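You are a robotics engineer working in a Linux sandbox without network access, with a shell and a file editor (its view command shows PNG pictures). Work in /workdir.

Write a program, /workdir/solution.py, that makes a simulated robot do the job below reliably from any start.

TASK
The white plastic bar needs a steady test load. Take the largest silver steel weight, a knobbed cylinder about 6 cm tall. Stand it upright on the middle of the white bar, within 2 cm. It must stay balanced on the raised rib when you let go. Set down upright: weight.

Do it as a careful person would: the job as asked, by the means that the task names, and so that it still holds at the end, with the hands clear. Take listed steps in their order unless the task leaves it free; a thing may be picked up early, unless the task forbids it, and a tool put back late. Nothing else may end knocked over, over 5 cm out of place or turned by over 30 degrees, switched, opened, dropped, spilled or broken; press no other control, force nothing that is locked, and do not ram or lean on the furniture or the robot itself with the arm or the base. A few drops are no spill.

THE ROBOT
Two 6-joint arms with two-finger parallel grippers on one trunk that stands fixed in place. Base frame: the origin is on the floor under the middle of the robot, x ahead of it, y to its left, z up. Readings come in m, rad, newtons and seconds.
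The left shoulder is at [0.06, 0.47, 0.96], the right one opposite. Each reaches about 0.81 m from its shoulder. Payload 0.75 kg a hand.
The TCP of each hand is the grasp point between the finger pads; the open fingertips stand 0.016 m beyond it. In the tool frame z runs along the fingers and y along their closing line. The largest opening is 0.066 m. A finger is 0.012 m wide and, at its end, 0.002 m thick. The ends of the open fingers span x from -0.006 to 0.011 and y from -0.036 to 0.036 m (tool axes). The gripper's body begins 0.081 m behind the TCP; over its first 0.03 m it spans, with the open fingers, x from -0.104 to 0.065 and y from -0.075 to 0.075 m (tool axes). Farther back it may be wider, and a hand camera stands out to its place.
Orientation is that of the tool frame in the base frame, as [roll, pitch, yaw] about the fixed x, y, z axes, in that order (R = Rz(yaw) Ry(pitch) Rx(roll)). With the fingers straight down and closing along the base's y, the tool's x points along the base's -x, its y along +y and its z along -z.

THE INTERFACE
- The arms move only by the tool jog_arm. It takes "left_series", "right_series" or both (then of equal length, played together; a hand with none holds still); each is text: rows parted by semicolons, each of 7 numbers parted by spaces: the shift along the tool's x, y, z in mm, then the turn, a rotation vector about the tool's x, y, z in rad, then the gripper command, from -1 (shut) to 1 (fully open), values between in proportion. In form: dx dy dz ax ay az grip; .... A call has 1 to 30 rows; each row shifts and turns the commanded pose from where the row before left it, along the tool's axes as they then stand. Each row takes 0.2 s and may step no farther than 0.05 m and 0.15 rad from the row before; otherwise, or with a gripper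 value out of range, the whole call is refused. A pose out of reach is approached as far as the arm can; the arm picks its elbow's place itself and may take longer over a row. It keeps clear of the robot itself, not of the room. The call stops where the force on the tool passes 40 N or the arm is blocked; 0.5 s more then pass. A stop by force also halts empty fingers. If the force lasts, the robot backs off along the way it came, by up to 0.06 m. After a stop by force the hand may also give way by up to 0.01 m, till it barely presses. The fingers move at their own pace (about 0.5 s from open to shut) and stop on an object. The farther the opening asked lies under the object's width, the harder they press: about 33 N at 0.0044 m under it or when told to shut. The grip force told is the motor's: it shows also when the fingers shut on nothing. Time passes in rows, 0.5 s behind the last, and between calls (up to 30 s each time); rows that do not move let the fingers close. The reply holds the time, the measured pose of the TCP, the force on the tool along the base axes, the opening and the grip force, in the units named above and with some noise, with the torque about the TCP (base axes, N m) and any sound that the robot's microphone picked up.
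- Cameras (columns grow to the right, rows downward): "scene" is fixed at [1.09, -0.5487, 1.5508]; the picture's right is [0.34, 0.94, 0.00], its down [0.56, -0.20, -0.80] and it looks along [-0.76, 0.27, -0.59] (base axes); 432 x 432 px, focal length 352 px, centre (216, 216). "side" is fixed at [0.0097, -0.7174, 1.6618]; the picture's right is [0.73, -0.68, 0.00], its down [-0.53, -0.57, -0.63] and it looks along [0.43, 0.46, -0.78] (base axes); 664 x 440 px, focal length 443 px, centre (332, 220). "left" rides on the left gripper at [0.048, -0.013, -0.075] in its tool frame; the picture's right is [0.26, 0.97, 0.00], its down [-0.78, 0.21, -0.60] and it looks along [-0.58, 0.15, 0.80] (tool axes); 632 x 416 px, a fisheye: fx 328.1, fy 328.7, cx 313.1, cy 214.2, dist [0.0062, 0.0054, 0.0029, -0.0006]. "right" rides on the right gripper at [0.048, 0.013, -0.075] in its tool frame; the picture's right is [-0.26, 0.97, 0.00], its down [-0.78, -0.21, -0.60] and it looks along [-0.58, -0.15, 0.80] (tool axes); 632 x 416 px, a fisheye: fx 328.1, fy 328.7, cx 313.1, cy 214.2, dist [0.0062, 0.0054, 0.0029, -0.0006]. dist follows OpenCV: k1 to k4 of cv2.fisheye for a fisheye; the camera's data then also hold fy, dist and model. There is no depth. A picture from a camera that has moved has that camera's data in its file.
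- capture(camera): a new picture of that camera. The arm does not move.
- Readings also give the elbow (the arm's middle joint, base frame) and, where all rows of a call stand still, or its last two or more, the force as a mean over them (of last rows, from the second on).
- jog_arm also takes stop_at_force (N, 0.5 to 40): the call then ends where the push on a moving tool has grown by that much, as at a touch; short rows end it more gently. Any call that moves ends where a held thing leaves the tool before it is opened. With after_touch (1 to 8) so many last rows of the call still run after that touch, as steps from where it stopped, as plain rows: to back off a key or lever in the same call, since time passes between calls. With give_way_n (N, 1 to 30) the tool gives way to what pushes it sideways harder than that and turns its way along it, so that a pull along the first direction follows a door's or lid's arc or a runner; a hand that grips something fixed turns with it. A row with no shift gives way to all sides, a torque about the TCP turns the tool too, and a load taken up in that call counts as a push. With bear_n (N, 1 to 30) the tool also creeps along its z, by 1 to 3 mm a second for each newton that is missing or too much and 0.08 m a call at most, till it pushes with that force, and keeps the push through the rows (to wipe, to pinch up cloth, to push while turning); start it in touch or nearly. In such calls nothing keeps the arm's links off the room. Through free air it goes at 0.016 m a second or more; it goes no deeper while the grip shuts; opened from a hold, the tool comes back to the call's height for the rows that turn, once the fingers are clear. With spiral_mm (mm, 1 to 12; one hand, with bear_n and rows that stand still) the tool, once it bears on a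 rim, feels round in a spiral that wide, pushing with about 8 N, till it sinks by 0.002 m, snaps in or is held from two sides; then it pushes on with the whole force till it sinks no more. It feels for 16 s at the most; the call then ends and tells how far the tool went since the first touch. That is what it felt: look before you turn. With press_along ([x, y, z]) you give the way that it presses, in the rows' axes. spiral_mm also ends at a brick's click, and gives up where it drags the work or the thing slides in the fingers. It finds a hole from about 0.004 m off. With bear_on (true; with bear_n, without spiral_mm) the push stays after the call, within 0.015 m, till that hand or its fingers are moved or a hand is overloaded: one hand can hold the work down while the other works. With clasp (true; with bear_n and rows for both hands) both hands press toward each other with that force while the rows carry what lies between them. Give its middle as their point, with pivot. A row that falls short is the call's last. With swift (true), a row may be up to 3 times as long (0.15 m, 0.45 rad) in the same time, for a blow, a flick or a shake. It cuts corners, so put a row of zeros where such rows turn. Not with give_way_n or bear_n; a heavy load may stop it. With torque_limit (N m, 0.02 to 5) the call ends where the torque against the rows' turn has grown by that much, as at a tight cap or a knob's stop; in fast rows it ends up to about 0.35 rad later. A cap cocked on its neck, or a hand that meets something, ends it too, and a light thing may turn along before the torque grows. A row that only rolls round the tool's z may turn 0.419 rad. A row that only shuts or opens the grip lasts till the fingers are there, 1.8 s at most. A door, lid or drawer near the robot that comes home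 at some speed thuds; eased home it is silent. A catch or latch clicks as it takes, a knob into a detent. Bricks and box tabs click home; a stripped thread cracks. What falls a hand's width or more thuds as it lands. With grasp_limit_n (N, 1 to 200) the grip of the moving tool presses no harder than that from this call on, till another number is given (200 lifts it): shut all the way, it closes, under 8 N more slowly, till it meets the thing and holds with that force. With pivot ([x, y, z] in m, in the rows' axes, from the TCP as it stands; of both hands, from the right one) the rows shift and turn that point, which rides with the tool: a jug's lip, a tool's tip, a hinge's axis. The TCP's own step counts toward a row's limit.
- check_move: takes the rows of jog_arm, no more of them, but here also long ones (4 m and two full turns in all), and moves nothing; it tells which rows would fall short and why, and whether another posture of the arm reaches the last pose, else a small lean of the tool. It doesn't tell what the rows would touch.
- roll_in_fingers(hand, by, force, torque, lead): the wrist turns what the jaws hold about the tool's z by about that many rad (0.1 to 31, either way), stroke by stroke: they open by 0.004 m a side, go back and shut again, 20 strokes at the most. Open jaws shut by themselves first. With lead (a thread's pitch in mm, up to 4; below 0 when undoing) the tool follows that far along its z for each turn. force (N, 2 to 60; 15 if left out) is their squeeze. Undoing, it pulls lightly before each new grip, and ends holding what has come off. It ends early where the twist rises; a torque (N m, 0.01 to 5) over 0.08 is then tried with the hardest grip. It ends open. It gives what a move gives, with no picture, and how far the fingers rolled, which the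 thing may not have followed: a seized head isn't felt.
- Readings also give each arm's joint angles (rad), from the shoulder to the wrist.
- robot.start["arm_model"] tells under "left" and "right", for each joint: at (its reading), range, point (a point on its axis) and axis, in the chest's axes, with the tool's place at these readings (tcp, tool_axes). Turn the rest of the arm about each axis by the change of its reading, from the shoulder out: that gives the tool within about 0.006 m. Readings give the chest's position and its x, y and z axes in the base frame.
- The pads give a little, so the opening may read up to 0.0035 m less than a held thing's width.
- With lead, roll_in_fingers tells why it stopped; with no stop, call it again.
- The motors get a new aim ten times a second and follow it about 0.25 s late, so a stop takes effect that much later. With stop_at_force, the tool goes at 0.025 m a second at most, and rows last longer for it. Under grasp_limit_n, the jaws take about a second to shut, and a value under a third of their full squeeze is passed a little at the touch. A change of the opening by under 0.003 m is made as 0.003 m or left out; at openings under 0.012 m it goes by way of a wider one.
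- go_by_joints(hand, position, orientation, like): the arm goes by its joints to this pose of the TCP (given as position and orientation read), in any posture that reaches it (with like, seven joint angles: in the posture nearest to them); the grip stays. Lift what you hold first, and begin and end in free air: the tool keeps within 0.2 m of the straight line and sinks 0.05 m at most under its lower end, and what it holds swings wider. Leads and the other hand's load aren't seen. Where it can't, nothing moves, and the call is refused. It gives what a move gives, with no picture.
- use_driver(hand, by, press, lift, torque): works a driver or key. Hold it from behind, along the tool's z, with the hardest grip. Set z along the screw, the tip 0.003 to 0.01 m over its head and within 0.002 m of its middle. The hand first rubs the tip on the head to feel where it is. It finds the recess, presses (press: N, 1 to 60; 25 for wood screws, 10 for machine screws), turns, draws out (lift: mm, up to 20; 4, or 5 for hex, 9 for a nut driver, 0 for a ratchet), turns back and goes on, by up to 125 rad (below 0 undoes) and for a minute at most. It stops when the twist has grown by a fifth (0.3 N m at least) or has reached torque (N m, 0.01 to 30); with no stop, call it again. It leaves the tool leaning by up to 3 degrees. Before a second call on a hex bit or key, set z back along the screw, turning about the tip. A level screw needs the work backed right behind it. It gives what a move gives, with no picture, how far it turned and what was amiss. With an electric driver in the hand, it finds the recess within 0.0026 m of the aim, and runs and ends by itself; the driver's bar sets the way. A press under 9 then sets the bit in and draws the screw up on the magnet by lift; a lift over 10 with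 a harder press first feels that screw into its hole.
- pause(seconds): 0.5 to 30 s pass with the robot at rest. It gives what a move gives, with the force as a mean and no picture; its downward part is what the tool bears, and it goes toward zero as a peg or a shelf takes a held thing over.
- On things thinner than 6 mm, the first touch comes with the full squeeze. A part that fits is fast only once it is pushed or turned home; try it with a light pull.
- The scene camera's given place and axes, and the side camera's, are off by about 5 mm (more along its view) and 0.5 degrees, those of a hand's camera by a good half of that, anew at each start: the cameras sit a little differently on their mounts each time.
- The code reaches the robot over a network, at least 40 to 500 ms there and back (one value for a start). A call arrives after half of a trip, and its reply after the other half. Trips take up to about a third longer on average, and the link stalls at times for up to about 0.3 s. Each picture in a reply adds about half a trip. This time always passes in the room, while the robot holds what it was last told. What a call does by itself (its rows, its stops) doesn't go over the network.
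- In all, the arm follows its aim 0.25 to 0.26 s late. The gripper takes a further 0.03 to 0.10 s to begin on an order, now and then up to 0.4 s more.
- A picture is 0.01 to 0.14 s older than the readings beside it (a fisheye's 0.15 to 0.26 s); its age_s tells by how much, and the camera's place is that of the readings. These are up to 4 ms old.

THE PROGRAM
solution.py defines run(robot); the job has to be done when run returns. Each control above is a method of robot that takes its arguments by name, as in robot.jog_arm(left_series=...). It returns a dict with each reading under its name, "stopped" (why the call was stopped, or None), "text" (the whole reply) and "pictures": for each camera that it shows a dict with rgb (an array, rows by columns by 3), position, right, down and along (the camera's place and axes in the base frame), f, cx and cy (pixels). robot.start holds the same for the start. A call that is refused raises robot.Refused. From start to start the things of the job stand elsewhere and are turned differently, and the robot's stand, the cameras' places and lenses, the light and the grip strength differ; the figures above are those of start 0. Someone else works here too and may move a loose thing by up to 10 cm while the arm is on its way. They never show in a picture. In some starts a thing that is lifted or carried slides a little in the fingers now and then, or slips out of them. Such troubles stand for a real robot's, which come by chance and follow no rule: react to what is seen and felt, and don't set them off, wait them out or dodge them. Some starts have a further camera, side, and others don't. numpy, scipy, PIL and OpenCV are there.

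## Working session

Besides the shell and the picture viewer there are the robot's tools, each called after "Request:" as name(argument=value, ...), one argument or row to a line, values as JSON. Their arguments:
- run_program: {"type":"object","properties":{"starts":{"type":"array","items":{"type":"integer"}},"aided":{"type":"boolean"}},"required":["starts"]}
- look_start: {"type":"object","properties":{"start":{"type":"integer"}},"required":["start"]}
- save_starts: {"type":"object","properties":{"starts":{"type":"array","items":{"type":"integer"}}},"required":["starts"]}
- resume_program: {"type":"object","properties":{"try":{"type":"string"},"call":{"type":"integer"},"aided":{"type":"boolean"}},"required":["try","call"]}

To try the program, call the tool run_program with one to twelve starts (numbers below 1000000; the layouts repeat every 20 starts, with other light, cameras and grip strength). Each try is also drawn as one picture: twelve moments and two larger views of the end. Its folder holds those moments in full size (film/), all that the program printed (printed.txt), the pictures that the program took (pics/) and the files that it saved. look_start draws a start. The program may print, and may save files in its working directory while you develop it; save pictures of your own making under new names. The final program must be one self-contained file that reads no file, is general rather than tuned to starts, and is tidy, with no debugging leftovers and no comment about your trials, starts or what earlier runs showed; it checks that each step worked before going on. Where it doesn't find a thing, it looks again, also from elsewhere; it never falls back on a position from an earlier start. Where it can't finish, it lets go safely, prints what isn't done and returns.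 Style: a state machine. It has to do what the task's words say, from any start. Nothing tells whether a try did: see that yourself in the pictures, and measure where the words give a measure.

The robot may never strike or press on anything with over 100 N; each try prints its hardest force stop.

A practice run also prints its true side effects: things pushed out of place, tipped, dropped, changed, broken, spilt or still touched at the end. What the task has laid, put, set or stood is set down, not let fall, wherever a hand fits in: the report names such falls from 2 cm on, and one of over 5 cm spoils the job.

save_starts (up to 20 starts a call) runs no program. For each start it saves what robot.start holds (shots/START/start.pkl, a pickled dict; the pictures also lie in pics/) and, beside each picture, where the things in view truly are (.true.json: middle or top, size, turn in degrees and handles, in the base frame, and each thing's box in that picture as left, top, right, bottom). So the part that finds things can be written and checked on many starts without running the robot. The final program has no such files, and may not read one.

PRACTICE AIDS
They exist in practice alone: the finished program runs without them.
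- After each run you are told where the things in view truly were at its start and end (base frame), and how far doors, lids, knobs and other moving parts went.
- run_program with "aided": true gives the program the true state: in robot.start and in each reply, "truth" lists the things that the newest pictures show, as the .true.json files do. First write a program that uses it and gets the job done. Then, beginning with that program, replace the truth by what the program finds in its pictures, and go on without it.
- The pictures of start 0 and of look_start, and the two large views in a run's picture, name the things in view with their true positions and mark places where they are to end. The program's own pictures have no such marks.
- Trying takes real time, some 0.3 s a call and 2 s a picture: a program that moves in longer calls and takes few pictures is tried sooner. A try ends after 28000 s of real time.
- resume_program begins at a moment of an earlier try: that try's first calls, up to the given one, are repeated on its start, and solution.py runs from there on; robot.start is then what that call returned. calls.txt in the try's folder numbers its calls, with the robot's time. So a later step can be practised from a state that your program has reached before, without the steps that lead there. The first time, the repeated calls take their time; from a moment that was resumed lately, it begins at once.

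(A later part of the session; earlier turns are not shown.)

Request:
run_program(
  starts=[28,48,6,9,10,11,13,16],
  aided=true,
)

```text
start 28: the program ran to its end; ended at 246 s after 172 calls; force stops 0; side effects: none; picture: runs/010_start28/film.png
truly, at the start (base frame, m): 500 g test weight middle [0.48, -0.07, 0.831], turned -90.0 degrees; white bar middle [0.5, 0.13, 0.818], turned -90.0 degrees; meter switch middle [0.613, -0.217, 0.857], turned to 60.0 degrees (shut 0.0, open 60.0); log button middle [0.587, -0.285, 0.852], slid to -0.0 (shut 0.0, open 0.004); tare button middle [0.625, -0.263, 0.852], slid to -0.0 (shut 0.0, open 0.004); clear button middle [0.625, -0.307, 0.852], slid to -0.0 (shut 0.0, open 0.004); plus jog button middle [0.592, 0.323, 0.856], slid to -0.0 (shut 0.0, open 0.004); unit dial middle [0.613, -0.353, 0.857], turned to -40.0 degrees (shut -40.0, open 40.0); stop knob middle [0.643, 0.299, 0.879], slid to 0.0 (shut 0.0, open 0.008); minus jog button middle [0.592, 0.363, 0.856], slid to -0.0 (shut 0.0, open 0.004); rubber tip middle [0.745, -0.125, 0.937], turned -90.0 degrees; sweep button middle [0.592, 0.407, 0.856], slid to -0.0 (shut 0.0, open 0.004); touch probe middle [0.745, -0.125, 0.872], turned -90.0 degrees
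truly, at the end (base frame, m): 500 g test weight middle [0.497, 0.133, 0.868], turned -72.0 degrees; white bar middle [0.499, 0.132, 0.818], turned -91.0 degrees; go button middle [0.592, 0.487, 0.856], slid to -0.0 (shut 0.0, open 0.004); home button middle [0.592, 0.447, 0.856], slid to -0.0 (shut 0.0, open 0.004); sweep button middle [0.592, 0.407, 0.856], slid to -0.0 (shut 0.0, open 0.004); minus jog button middle [0.592, 0.363, 0.856], slid to -0.0 (shut 0.0, open 0.004); plus jog button middle [0.592, 0.323, 0.856], slid to -0.0 (shut 0.0, open 0.004); drive switch middle [0.639, 0.483, 0.861], turned to 60.0 degrees (shut 0.0, open 60.0); speed dial middle [0.639, 0.423, 0.861], turned to 40.0 degrees (shut -40.0, open 40.0); 50 g test weight middle [0.59, -0.491, 0.822], turned -90.0 degrees; 100 g test weight middle [0.59, -0.525, 0.826], turned -90.0 degrees; 20 g test weight middle [0.59, -0.463, 0.819], turned -90.0 degrees; 200 g test weight middle [0.59, -0.565, 0.831], turned -90.0 degrees; unit dial middle [0.613, -0.353, 0.857], turned to -40.0 degrees (shut -40.0, open 40.0); weight block middle [0.59, -0.519, 0.808], turned -90.0 degrees; log button middle [0.587, -0.285, 0.852], slid to -0.0 (shut 0.0, open 0.004)
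truly, parts that move: meter switch turns from 0 (shut) to 60 (open) degrees: 60 at the start, 60 to 60 on the way, 60 at the end; log button slides from 0 (shut) to 4 (open) mm: -0 at the start, -0 to -0 on the way, -0 at the end; tare button slides from 0 (shut) to 4 (open) mm: -0 at the start, -0 to -0 on the way, -0 at the end; clear button slides from 0 (shut) to 4 (open) mm: -0 at the start, -0 to -0 on the way, -0 at the end; plus jog button slides from 0 (shut) to 4 (open) mm: -0 at the start, -0 to -0 on the way, -0 at the end; unit dial turns from -40 (shut) to 40 (open) degrees: -40 at the start, -40 to -40 on the way, -40 at the end; stop knob slides from 0 (shut) to 8 (open) mm: 0 at the start, 0 to 0 on the way, 0 at the end; minus jog button slides from 0 (shut) to 4 (open) mm: -0 at the start, -0 to -0 on the way, -0 at the end
The weight stands on the middle of the rib.
survey plan(r40/0 relay) approach recover survey plan(r50/-12 relay) approach grasp carry set_aside plan(l50/-12) approach grasp carry align lower recover carry set_aside plan(l50/12) approach grasp carry align lower release check

start 48: the program ran to its end; ended at 404 s after 299 calls; force stops 0; side effects: none; picture: runs/010_start48/film.png
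truly, at the start (base frame, m): 500 g test weight middle [0.48, -0.07, 0.831], turned -90.0 degrees; white bar middle [0.5, 0.13, 0.818], turned -90.0 degrees; meter switch middle [0.613, -0.217, 0.857], turned to 60.0 degrees (shut 0.0, open 60.0); log button middle [0.587, -0.285, 0.852], slid to -0.0 (shut 0.0, open 0.004); tare button middle [0.625, -0.263, 0.852], slid to -0.0 (shut 0.0, open 0.004); clear button middle [0.625, -0.307, 0.852], slid to -0.0 (shut 0.0, open 0.004); unit dial middle [0.613, -0.353, 0.857], turned to -40.0 degrees (shut -40.0, open 40.0); plus jog button middle [0.592, 0.323, 0.856], slid to -0.0 (shut 0.0, open 0.004); stop knob middle [0.643, 0.299, 0.879], slid to 0.0 (shut 0.0, open 0.008); minus jog button middle [0.592, 0.363, 0.856], slid to -0.0 (shut 0.0, open 0.004); rubber tip middle [0.745, -0.125, 0.937], turned -90.0 degrees; sweep button middle [0.592, 0.407, 0.856], slid to -0.0 (shut 0.0, open 0.004)
truly, at the end (base frame, m): 500 g test weight middle [0.46, -0.016, 0.831], turned -84.0 degrees; white bar middle [0.5, 0.13, 0.818], turned -90.0 degrees; meter switch middle [0.613, -0.217, 0.857], turned to 60.0 degrees (shut 0.0, open 60.0); turntable middle [0.754, 0.05, 0.909], turned to 90.0 degrees (shut 0.0, open 90.0); plus jog button middle [0.592, 0.323, 0.856], slid to -0.0 (shut 0.0, open 0.004); stop knob middle [0.643, 0.299, 0.879], slid to 0.0 (shut 0.0, open 0.008); force plate middle [0.772, 0.05, 0.937], slid to -0.0 (shut 0.0, open 0.0); tare button middle [0.625, -0.263, 0.852], slid to -0.0 (shut 0.0, open 0.004); log button middle [0.587, -0.285, 0.852], slid to -0.0 (shut 0.0, open 0.004); 50 g test weight middle [0.59, -0.491, 0.822], turned -90.0 degrees; 100 g test weight middle [0.59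, -0.525, 0.826], turned -90.0 degrees; 20 g test weight middle [0.59, -0.463, 0.819], turned -90.0 degrees; minus jog button middle [0.592, 0.363, 0.856], slid to -0.0 (shut 0.0, open 0.004); 200 g test weight middle [0.59, -0.565, 0.831], turned -90.0 degrees; unit dial middle [0.613, -0.353, 0.857], turned to -40.0 degrees (shut -40.0, open 40.0); weight block middle [0.59, -0.519, 0.808], turned -90.0 degrees
truly, parts that move: meter switch turns from 0 (shut) to 60 (open) degrees: 60 at the start, 60 to 60 on the way, 60 at the end; log button slides from 0 (shut) to 4 (open) mm: -0 at the start, -0 to -0 on the way, -0 at the end; tare button slides from 0 (shut) to 4 (open) mm: -0 at the start, -0 to -0 on the way, -0 at the end; clear button slides from 0 (shut) to 4 (open) mm: -0 at the start, -0 to -0 on the way, -0 at the end; unit dial turns from -40 (shut) to 40 (open) degrees: -40 at the start, -40 to -40 on the way, -40 at the end; plus jog button slides from 0 (shut) to 4 (open) mm: -0 at the start, -0 to -0 on the way, -0 at the end; stop knob slides from 0 (shut) to 8 (open) mm: 0 at the start, 0 to 0 on the way, 0 at the end; minus jog button slides from 0 (shut) to 4 (open) mm: -0 at the start, -0 to -0 on the way, -0 at the end
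Not done: the weight is not known to stand on the rib. Failed to carry the weight.
survey plan(r40/0 relay) approach grasp carry set_aside plan(l45/-12) approach grasp carry align lower recover carry set_aside plan(l50/-12) approach grasp carry align lower recover carry set_aside plan(l50/-12) approach grasp carry align lower recover carry set_aside plan(l50/-12) approach grasp carry align lower recover carry set_aside plan(l50/-12) approach grasp carry align lower recover set_aside give_up

start 6: the program ran to its end; ended at 77 s after 52 calls; force stops 0; side effects: none; picture: runs/010_start6/film.png
truly, at the start (base frame, m): 500 g test weight middle [0.43, -0.12, 0.831], turned -90.0 degrees; white bar middle [0.45, 0.08, 0.818], turned -90.0 degrees; plus jog button middle [0.542, 0.273, 0.856], slid to -0.0 (shut 0.0, open 0.004); stop knob middle [0.593, 0.249, 0.879], slid to 0.0 (shut 0.0, open 0.008); minus jog button middle [0.542, 0.313, 0.856], slid to -0.0 (shut 0.0, open 0.004); meter switch middle [0.563, -0.267, 0.857], turned to 60.0 degrees (shut 0.0, open 60.0); log button middle [0.537, -0.335, 0.852], slid to -0.0 (shut 0.0, open 0.004); tare button middle [0.575, -0.313, 0.852], slid to -0.0 (shut 0.0, open 0.004); clear button middle [0.575, -0.357, 0.852], slid to -0.0 (shut 0.0, open 0.004); angle dial middle [0.631, 0.307, 0.861], turned to 120.0 degrees (shut -120.0, open 120.0); rubber tip middle [0.695, -0.175, 0.937], turned -90.0 degrees; unit dial middle [0.563, -0.403, 0.857], turned to -40.0 degrees (shut -40.0, open 40.0); turntable middle [0.704, 0.0, 0.909], turned to 90.0 degrees (shut 0.0, open 90.0); go button middle [0.542, 0.437, 0.856], slid to -0.0 (shut 0.0, open 0.004); force plate middle [0.722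, 0.0, 0.937], slid to -0.0 (shut 0.0, open 0.0); touch probe middle [0.695, -0.175, 0.872], turned -90.0 degrees
truly, at the end (base frame, m): 500 g test weight middle [0.45, 0.079, 0.868], turned -78.0 degrees; white bar middle [0.45, 0.08, 0.818], turned -90.0 degrees; go button middle [0.542, 0.437, 0.856], slid to -0.0 (shut 0.0, open 0.004); unit dial middle [0.563, -0.403, 0.857], turned to -40.0 degrees (shut -40.0, open 40.0); minus jog button middle [0.542, 0.313, 0.856], slid to -0.0 (shut 0.0, open 0.004); log button middle [0.537, -0.335, 0.852], slid to -0.0 (shut 0.0, open 0.004); 20 g test weight middle [0.54, -0.513, 0.819], turned -90.0 degrees; 50 g test weight middle [0.54, -0.541, 0.822], turned -90.0 degrees; 100 g test weight middle [0.54, -0.575, 0.826], turned -90.0 degrees; clear button middle [0.575, -0.357, 0.852], slid to -0.0 (shut 0.0, open 0.004); plus jog button middle [0.542, 0.273, 0.856], slid to -0.0 (shut 0.0, open 0.004); 200 g test weight middle [0.54, -0.615, 0.831], turned -90.0 degrees; weight block middle [0.54, -0.569, 0.808], turned -90.0 degrees; tare button middle [0.575, -0.313, 0.852], slid to -0.0 (shut 0.0, open 0.004); meter switch middle [0.563, -0.267, 0.857], turned to 60.0 degrees (shut 0.0, open 60.0); stop knob middle [0.593, 0.249, 0.879], slid to 0.0 (shut 0.0, open 0.008)
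truly, parts that move: plus jog button slides from 0 (shut) to 4 (open) mm: -0 at the start, -0 to -0 on the way, -0 at the end; stop knob slides from 0 (shut) to 8 (open) mm: 0 at the start, 0 to 0 on the way, 0 at the end; minus jog button slides from 0 (shut) to 4 (open) mm: -0 at the start, -0 to -0 on the way, -0 at the end; meter switch turns from 0 (shut) to 60 (open) degrees: 60 at the start, 60 to 60 on the way, 60 at the end; log button slides from 0 (shut) to 4 (open) mm: -0 at the start, -0 to -0 on the way, -0 at the end; tare button slides from 0 (shut) to 4 (open) mm: -0 at the start, -0 to -0 on the way, -0 at the end; clear button slides from 0 (shut) to 4 (open) mm: -0 at the start, -0 to -0 on the way, -0 at the end; angle dial turns from -120 (shut) to 120 (open) degrees: 120 at the start, 120 to 120 on the way, 120 at the end
The weight stands on the middle of the rib.
survey plan(r50/-12) approach grasp carry align lower release check

start 9: the program ran to its end; ended at 151 s after 84 calls; force stops 0; side effects: none; picture: runs/010_start9/film.png
truly, at the start (base frame, m): 500 g test weight middle [0.43, -0.12, 0.831], turned -90.0 degrees; white bar middle [0.45, 0.08, 0.818], turned -90.0 degrees; plus jog button middle [0.542, 0.273, 0.856], slid to -0.0 (shut 0.0, open 0.004); minus jog button middle [0.542, 0.313, 0.856], slid to -0.0 (shut 0.0, open 0.004); stop knob middle [0.593, 0.249, 0.879], slid to 0.0 (shut 0.0, open 0.008); meter switch middle [0.563, -0.267, 0.857], turned to 60.0 degrees (shut 0.0, open 60.0); sweep button middle [0.542, 0.357, 0.856], slid to -0.0 (shut 0.0, open 0.004); log button middle [0.537, -0.335, 0.852], slid to -0.0 (shut 0.0, open 0.004); tare button middle [0.575, -0.313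, 0.852], slid to -0.0 (shut 0.0, open 0.004); angle dial middle [0.631, 0.307, 0.861], turned to 120.0 degrees (shut -120.0, open 120.0); speed dial middle [0.589, 0.373, 0.861], turned to 40.0 degrees (shut -40.0, open 40.0); rubber tip middle [0.695, -0.175, 0.937], turned -90.0 degrees; go button middle [0.542, 0.437, 0.856], slid to -0.0 (shut 0.0, open 0.004); touch probe middle [0.695, -0.175, 0.872], turned -90.0 degrees; turntable middle [0.704, 0.0, 0.909], turned to 90.0 degrees (shut 0.0, open 90.0); drive switch middle [0.589, 0.433, 0.861], turned to 60.0 degrees (shut 0.0, open 60.0)
truly, at the end (base frame, m): 500 g test weight middle [0.45, 0.08, 0.868], turned -53.0 degrees; white bar middle [0.45, 0.08, 0.818], turned -90.0 degrees; go button middle [0.542, 0.437, 0.856], slid to -0.0 (shut 0.0, open 0.004); home button middle [0.542, 0.397, 0.856], slid to -0.0 (shut 0.0, open 0.004); sweep button middle [0.542, 0.357, 0.856], slid to -0.0 (shut 0.0, open 0.004); drive switch middle [0.589, 0.433, 0.861], turned to 60.0 degrees (shut 0.0, open 60.0); unit dial middle [0.563, -0.403, 0.857], turned to -40.0 degrees (shut -40.0, open 40.0); minus jog button middle [0.542, 0.313, 0.856], slid to -0.0 (shut 0.0, open 0.004); speed dial middle [0.589, 0.373, 0.861], turned to 40.0 degrees (shut -40.0, open 40.0); log button middle [0.537, -0.335, 0.852], slid to -0.0 (shut 0.0, open 0.004); 20 g test weight middle [0.54, -0.513, 0.819], turned -90.0 degrees; 50 g test weight middle [0.54, -0.541, 0.822], turned -90.0 degrees; thin bar middle [0.55, 0.585, 0.818], turned -87.0 degrees; clear button middle [0.575, -0.357, 0.852], slid to -0.0 (shut 0.0, open 0.004); plus jog button middle [0.542, 0.273, 0.856], slid to -0.0 (shut 0.0, open 0.004); 100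 g test weight middle [0.54, -0.575, 0.826], turned -90.0 degrees
truly, parts that move: plus jog button slides from 0 (shut) to 4 (open) mm: -0 at the start, -0 to -0 on the way, -0 at the end; minus jog button slides from 0 (shut) to 4 (open) mm: -0 at the start, -0 to -0 on the way, -0 at the end; stop knob slides from 0 (shut) to 8 (open) mm: 0 at the start, 0 to 0 on the way, 0 at the end; meter switch turns from 0 (shut) to 60 (open) degrees: 60 at the start, 60 to 60 on the way, 60 at the end; sweep button slides from 0 (shut) to 4 (open) mm: -0 at the start, -0 to -0 on the way, -0 at the end; log button slides from 0 (shut) to 4 (open) mm: -0 at the start, -0 to -0 on the way, -0 at the end; tare button slides from 0 (shut) to 4 (open) mm: -0 at the start, -0 to -0 on the way, -0 at the end; angle dial turns from -120 (shut) to 120 (open) degrees: 120 at the start, 120 to 120 on the way, 120 at the end
Hindered while trying to carry the weight: stopped in row 7 (right hand): the held thing left the tool; the commanded pose is now the measured one
The weight stands on the middle of the rib.
survey plan(r50/12) approach grasp carry recover survey plan(r50/-12) approach grasp carry align lower release check

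start 10: the program ran to its end; ended at 152 s after 110 calls; force stops 1, the hardest at 40 N; side effects: none; picture: runs/010_start10/film.png
truly, at the start (base frame, m): 500 g test weight middle [0.43, -0.12, 0.831], turned -90.0 degrees; white bar middle [0.45, 0.08, 0.818], turned -90.0 degrees; plus jog button middle [0.542, 0.273, 0.856], slid to -0.0 (shut 0.0, open 0.004); minus jog button middle [0.542, 0.313, 0.856], slid to -0.0 (shut 0.0, open 0.004); stop knob middle [0.593, 0.249, 0.879], slid to 0.0 (shut 0.0, open 0.008); sweep button middle [0.542, 0.357, 0.856], slid to -0.0 (shut 0.0, open 0.004); angle dial middle [0.631, 0.307, 0.861], turned to 120.0 degrees (shut -120.0, open 120.0); speed dial middle [0.589, 0.373, 0.861], turned to 40.0 degrees (shut -40.0, open 40.0); meter switch middle [0.563, -0.267, 0.857], turned to 60.0 degrees (shut 0.0, open 60.0); turntable middle [0.704, 0.0, 0.909], turned to 90.0 degrees (shut 0.0, open 90.0); log button middle [0.537, -0.335, 0.852], slid to -0.0 (shut 0.0, open 0.004); force plate middle [0.722, 0.0, 0.937], slid to -0.0 (shut 0.0, open 0.0); tare button middle [0.575, -0.313, 0.852], slid to -0.0 (shut 0.0, open 0.004)
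truly, at the end (base frame, m): 500 g test weight middle [0.45, 0.081, 0.868], turned -81.0 degrees; white bar middle [0.45, 0.08, 0.818], turned -90.0 degrees; go button middle [0.542, 0.437, 0.856], slid to -0.0 (shut 0.0, open 0.004); home button middle [0.542, 0.397, 0.856], slid to -0.0 (shut 0.0, open 0.004); sweep button middle [0.542, 0.357, 0.856], slid to -0.0 (shut 0.0, open 0.004); unit dial middle [0.563, -0.403, 0.857], turned to -40.0 degrees (shut -40.0, open 40.0); drive switch middle [0.589, 0.433, 0.861], turned to 60.0 degrees (shut 0.0, open 60.0); 20 g test weight middle [0.54, -0.513, 0.819], turned -90.0 degrees; 50 g test weight middle [0.54, -0.541, 0.822], turned -90.0 degrees; minus jog button middle [0.542, 0.313, 0.856], slid to -0.0 (shut 0.0, open 0.004); speed dial middle [0.589, 0.373, 0.861], turned to 40.0 degrees (shut -40.0, open 40.0); 100 g test weight middle [0.54, -0.575, 0.826], turned -90.0 degrees; thin bar middle [0.55, 0.585, 0.818], turned -87.0 degrees; 200 g test weight middle [0.54, -0.615, 0.831], turned -90.0 degrees; weight block middle [0.54, -0.569, 0.808], turned -90.0 degrees; plus jog button middle [0.542, 0.273, 0.856], slid to -0.0 (shut 0.0, open 0.004)
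truly, parts that move: plus jog button slides from 0 (shut) to 4 (open) mm: -0 at the start, -0 to -0 on the way, -0 at the end; minus jog button slides from 0 (shut) to 4 (open) mm: -0 at the start, -0 to -0 on the way, -0 at the end; stop knob slides from 0 (shut) to 8 (open) mm: 0 at the start, 0 to 0 on the way, 0 at the end; sweep button slides from 0 (shut) to 4 (open) mm: -0 at the start, -0 to -0 on the way, -0 at the end; angle dial turns from -120 (shut) to 120 (open) degrees: 120 at the start, 120 to 120 on the way, 120 at the end; speed dial turns from -40 (shut) to 40 (open) degrees: 40 at the start, 40 to 40 on the way, 40 at the end; meter switch turns from 0 (shut) to 60 (open) degrees: 60 at the start, 60 to 60 on the way, 60 at the end; turntable turns from 0 (shut) to 90 (open) degrees: 90 at the start, 90 to 90 on the way, 90 at the end
Hindered while trying to lower the weight onto the rib: stopped in row 3 (right hand): the force on the tool passed its limit at 40 N (the readings are from after the stop); the commanded pose is now the measured one
The weight stands on the middle of the rib.
survey plan(r50/-12) approach grasp carry align lower recover carry set_aside survey plan(r50/-12) approach grasp carry align lower release check

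start 11: the program ran to its end; ended at 150 s after 108 calls; force stops 0; side effects: none; picture: runs/010_start11/film.png
truly, at the start (base frame, m): 500 g test weight middle [0.53, -0.07, 0.831], turned -90.0 degrees; white bar middle [0.55, 0.13, 0.818], turned -90.0 degrees; 200 g test weight middle [0.64, -0.565, 0.831], turned -90.0 degrees; 100 g test weight middle [0.64, -0.525, 0.826], turned -90.0 degrees; plus jog button middle [0.642, 0.323, 0.856], slid to -0.0 (shut 0.0, open 0.004); weight block middle [0.64, -0.519, 0.808], turned -90.0 degrees; 50 g test weight middle [0.64, -0.491, 0.822], turned -90.0 degrees
truly, at the end (base frame, m): 500 g test weight middle [0.522, 0.037, 0.831], turned -81.0 degrees; white bar middle [0.548, 0.143, 0.818], turned -88.0 degrees; turntable middle [0.804, 0.05, 0.909], turned to 90.0 degrees (shut 0.0, open 90.0); force plate middle [0.822, 0.05, 0.937], slid to -0.0 (shut 0.0, open 0.0); meter switch middle [0.663, -0.217, 0.857], turned to 60.0 degrees (shut 0.0, open 60.0); touch probe middle [0.795, -0.125, 0.872], turned -90.0 degrees; probe stand middle [0.795, -0.125, 0.827], turned -90.0 degrees; rubber tip middle [0.795, -0.125, 0.937], turned -90.0 degrees; tare button middle [0.675, -0.263, 0.852], slid to -0.0 (shut 0.0, open 0.004); 50 g test weight middle [0.64, -0.491, 0.822], turned -90.0 degrees; 100 g test weight middle [0.64, -0.525, 0.826], turned -90.0 degrees; log button middle [0.637, -0.285, 0.852], slid to -0.0 (shut 0.0, open 0.004); 20 g test weight middle [0.64, -0.463, 0.819], turned -90.0 degrees; 200 g test weight middle [0.64, -0.565, 0.831], turned -90.0 degrees; unit dial middle [0.663, -0.353, 0.857], turned to -40.0 degrees (shut -40.0, open 40.0);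 weight block middle [0.64, -0.519, 0.808], turned -90.0 degrees
truly, parts that move: plus jog button slides from 0 (shut) to 4 (open) mm: -0 at the start, -0 to -0 on the way, -0 at the end; go button slides from 0 (shut) to 4 (open) mm: -0 at the start, -0 to -0 on the way, -0 at the end; home button slides from 0 (shut) to 4 (open) mm: -0 at the start, -0 to -0 on the way, -0 at the end; sweep button slides from 0 (shut) to 4 (open) mm: -0 at the start, -0 to -0 on the way, -0 at the end; minus jog button slides from 0 (shut) to 4 (open) mm: -0 at the start, -0 to -0 on the way, -0 at the end; drive switch turns from 0 (shut) to 60 (open) degrees: 60 at the start, 60 to 60 on the way, 60 at the end; speed dial turns from -40 (shut) to 40 (open) degrees: 40 at the start, 40 to 40 on the way, 40 at the end; stop knob slides from 0 (shut) to 8 (open) mm: 0 at the start, 0 to 0 on the way, 0 at the end
The weight or the bar is out of reach.
Not done: the weight is not known to stand on the rib. Failed to choose an arm.
survey plan(r50/-12 relay) approach grasp carry set_aside plan(l50/-12) approach recover survey plan(l50/-12) approach grasp carry align lower recover carry set_aside plan(r45/0) give_up

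start 13: the program ran to its end; ended at 158 s after 119 calls; force stops 0; side effects: none; picture: runs/010_start13/film.png
truly, at the start (base frame, m): 500 g test weight middle [0.48, -0.07, 0.831], turned -90.0 degrees; white bar middle [0.5, 0.13, 0.818], turned -90.0 degrees; plus jog button middle [0.592, 0.323, 0.856], slid to -0.0 (shut 0.0, open 0.004); minus jog button middle [0.592, 0.363, 0.856], slid to -0.0 (shut 0.0, open 0.004); stop knob middle [0.643, 0.299, 0.879], slid to 0.0 (shut 0.0, open 0.008); sweep button middle [0.592, 0.407, 0.856], slid to -0.0 (shut 0.0, open 0.004); 200 g test weight middle [0.59, -0.565, 0.831], turned -90.0 degrees; home button middle [0.592, 0.447, 0.856], slid to -0.0 (shut 0.0, open 0.004); angle dial middle [0.681, 0.357, 0.861], turned to 120.0 degrees (shut -120.0, open 120.0); 100 g test weight middle [0.59, -0.525, 0.826], turned -90.0 degrees; speed dial middle [0.639, 0.423, 0.861], turned to 40.0 degrees (shut -40.0, open 40.0); weight block middle [0.59, -0.519, 0.808], turned -90.0 degrees; go button middle [0.592, 0.487, 0.856], slid to -0.0 (shut 0.0, open 0.004); 50 g test weight middle [0.59, -0.491, 0.822], turned -90.0 degrees; turntable middle [0.754, 0.05, 0.909], turned to 90.0 degrees (shut 0.0, open 90.0); 20 g test weight middle [0.59, -0.463, 0.819], turned -90.0 degrees
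truly, at the end (base frame, m): 500 g test weight middle [0.501, 0.13, 0.868], turned -70.0 degrees; white bar middle [0.5, 0.13, 0.818], turned -90.0 degrees; go button middle [0.592, 0.487, 0.856], slid to -0.0 (shut 0.0, open 0.004); home button middle [0.592, 0.447, 0.856], slid to -0.0 (shut 0.0, open 0.004); plus jog button middle [0.592, 0.323, 0.856], slid to -0.0 (shut 0.0, open 0.004); drive switch middle [0.639, 0.483, 0.861], turned to 60.0 degrees (shut 0.0, open 60.0); 50 g test weight middle [0.59, -0.491, 0.822], turned -90.0 degrees; 100 g test weight middle [0.59, -0.525, 0.826], turned -90.0 degrees; 20 g test weight middle [0.59, -0.463, 0.819], turned -90.0 degrees; 200 g test weight middle [0.59, -0.565, 0.831], turned -90.0 degrees; unit dial middle [0.613, -0.353, 0.857], turned to -40.0 degrees (shut -40.0, open 40.0); weight block middle [0.59, -0.519, 0.808], turned -90.0 degrees; log button middle [0.587, -0.285, 0.852], slid to -0.0 (shut 0.0, open 0.004); stop knob middle [0.643, 0.299, 0.879], slid to 0.0 (shut 0.0, open 0.008); thin bar middle [0.6, 0.635, 0.818], turned -87.0 degrees; clear button middle [0.625, -0.307, 0.852], slid to -0.0 (shut 0.0, open 0.004)
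truly, parts that move: plus jog button slides from 0 (shut) to 4 (open) mm: -0 at the start, -0 to -0 on the way, -0 at the end; minus jog button slides from 0 (shut) to 4 (open) mm: -0 at the start, -0 to -0 on the way, -0 at the end; stop knob slides from 0 (shut) to 8 (open) mm: 0 at the start, 0 to 0 on the way, 0 at the end; sweep button slides from 0 (shut) to 4 (open) mm: -0 at the start, -0 to -0 on the way, -0 at the end; home button slides from 0 (shut) to 4 (open) mm: -0 at the start, -0 to -0 on the way, -0 at the end; angle dial turns from -120 (shut) to 120 (open) degrees: 120 at the start, 120 to 120 on the way, 120 at the end; speed dial turns from -40 (shut) to 40 (open) degrees: 40 at the start, 40 to 40 on the way, 40 at the end; go button slides from 0 (shut) to 4 (open) mm: -0 at the start, -0 to -0 on the way, -0 at the end
The weight stands on the middle of the rib.
survey plan(r40/0 relay) approach grasp carry set_aside plan(l50/-12) approach grasp carry align lower recover carry align lower release check

start 16: the program ran to its end; ended at 129 s after 87 calls; force stops 0; side effects: none; picture: runs/010_start16/film.png
truly, at the start (base frame, m): 500 g test weight middle [0.43, -0.07, 0.831], turned -90.0 degrees; white bar middle [0.45, 0.13, 0.818], turned -90.0 degrees; meter switch middle [0.563, -0.217, 0.857], turned to 60.0 degrees (shut 0.0, open 60.0); log button middle [0.537, -0.285, 0.852], slid to -0.0 (shut 0.0, open 0.004); plus jog button middle [0.542, 0.323, 0.856], slid to -0.0 (shut 0.0, open 0.004); tare button middle [0.575, -0.263, 0.852], slid to -0.0 (shut 0.0, open 0.004); stop knob middle [0.593, 0.299, 0.879], slid to 0.0 (shut 0.0, open 0.008); minus jog button middle [0.542, 0.363, 0.856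], slid to -0.0 (shut 0.0, open 0.004); clear button middle [0.575, -0.307, 0.852], slid to -0.0 (shut 0.0, open 0.004); rubber tip middle [0.695, -0.125, 0.937], turned -90.0 degrees
truly, at the end (base frame, m): 500 g test weight middle [0.45, 0.129, 0.868], turned -71.0 degrees; white bar middle [0.45, 0.13, 0.818], turned -90.0 degrees; go button middle [0.542, 0.487, 0.856], slid to -0.0 (shut 0.0, open 0.004); home button middle [0.542, 0.447, 0.856], slid to -0.0 (shut 0.0, open 0.004); sweep button middle [0.542, 0.407, 0.856], slid to -0.0 (shut 0.0, open 0.004); minus jog button middle [0.542, 0.363, 0.856], slid to -0.0 (shut 0.0, open 0.004); drive switch middle [0.589, 0.483, 0.861], turned to 60.0 degrees (shut 0.0, open 60.0); speed dial middle [0.589, 0.423, 0.861], turned to 40.0 degrees (shut -40.0, open 40.0); plus jog button middle [0.542, 0.323, 0.856], slid to -0.0 (shut 0.0, open 0.004); 50 g test weight middle [0.54, -0.491, 0.822], turned -90.0 degrees; 100 g test weight middle [0.54, -0.525, 0.826], turned -90.0 degrees; 20 g test weight middle [0.54, -0.463, 0.819], turned -90.0 degrees; unit dial middle [0.563, -0.353, 0.857], turned to -40.0 degrees (shut -40.0, open 40.0); 200 g test weight middle [0.54, -0.565, 0.831], turned -90.0 degrees; weight block middle [0.54, -0.519, 0.808], turned -90.0 degrees; stop knob middle [0.593, 0.299, 0.879], slid to 0.0 (shut 0.0, open 0.008)
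truly, parts that move: meter switch turns from 0 (shut) to 60 (open) degrees: 60 at the start, 60 to 60 on the way, 60 at the end; log button slides from 0 (shut) to 4 (open) mm: -0 at the start, -0 to -0 on the way, -0 at the end; plus jog button slides from 0 (shut) to 4 (open) mm: -0 at the start, -0 to -0 on the way, -0 at the end; tare button slides from 0 (shut) to 4 (open) mm: -0 at the start, -0 to -0 on the way, -0 at the end; stop knob slides from 0 (shut) to 8 (open) mm: 0 at the start, 0 to 0 on the way, 0 at the end; minus jog button slides from 0 (shut) to 4 (open) mm: -0 at the start, -0 to -0 on the way, -0 at the end; clear button slides from 0 (shut) to 4 (open) mm: -0 at the start, -0 to -0 on the way, -0 at the end; go button slides from 0 (shut) to 4 (open) mm: -0 at the start, -0 to -0 on the way, -0 at the end
The weight stands on the middle of the rib.
survey plan(r30/0 relay) approach grasp carry set_aside plan(l40/0) approach grasp carry align lower release check
```

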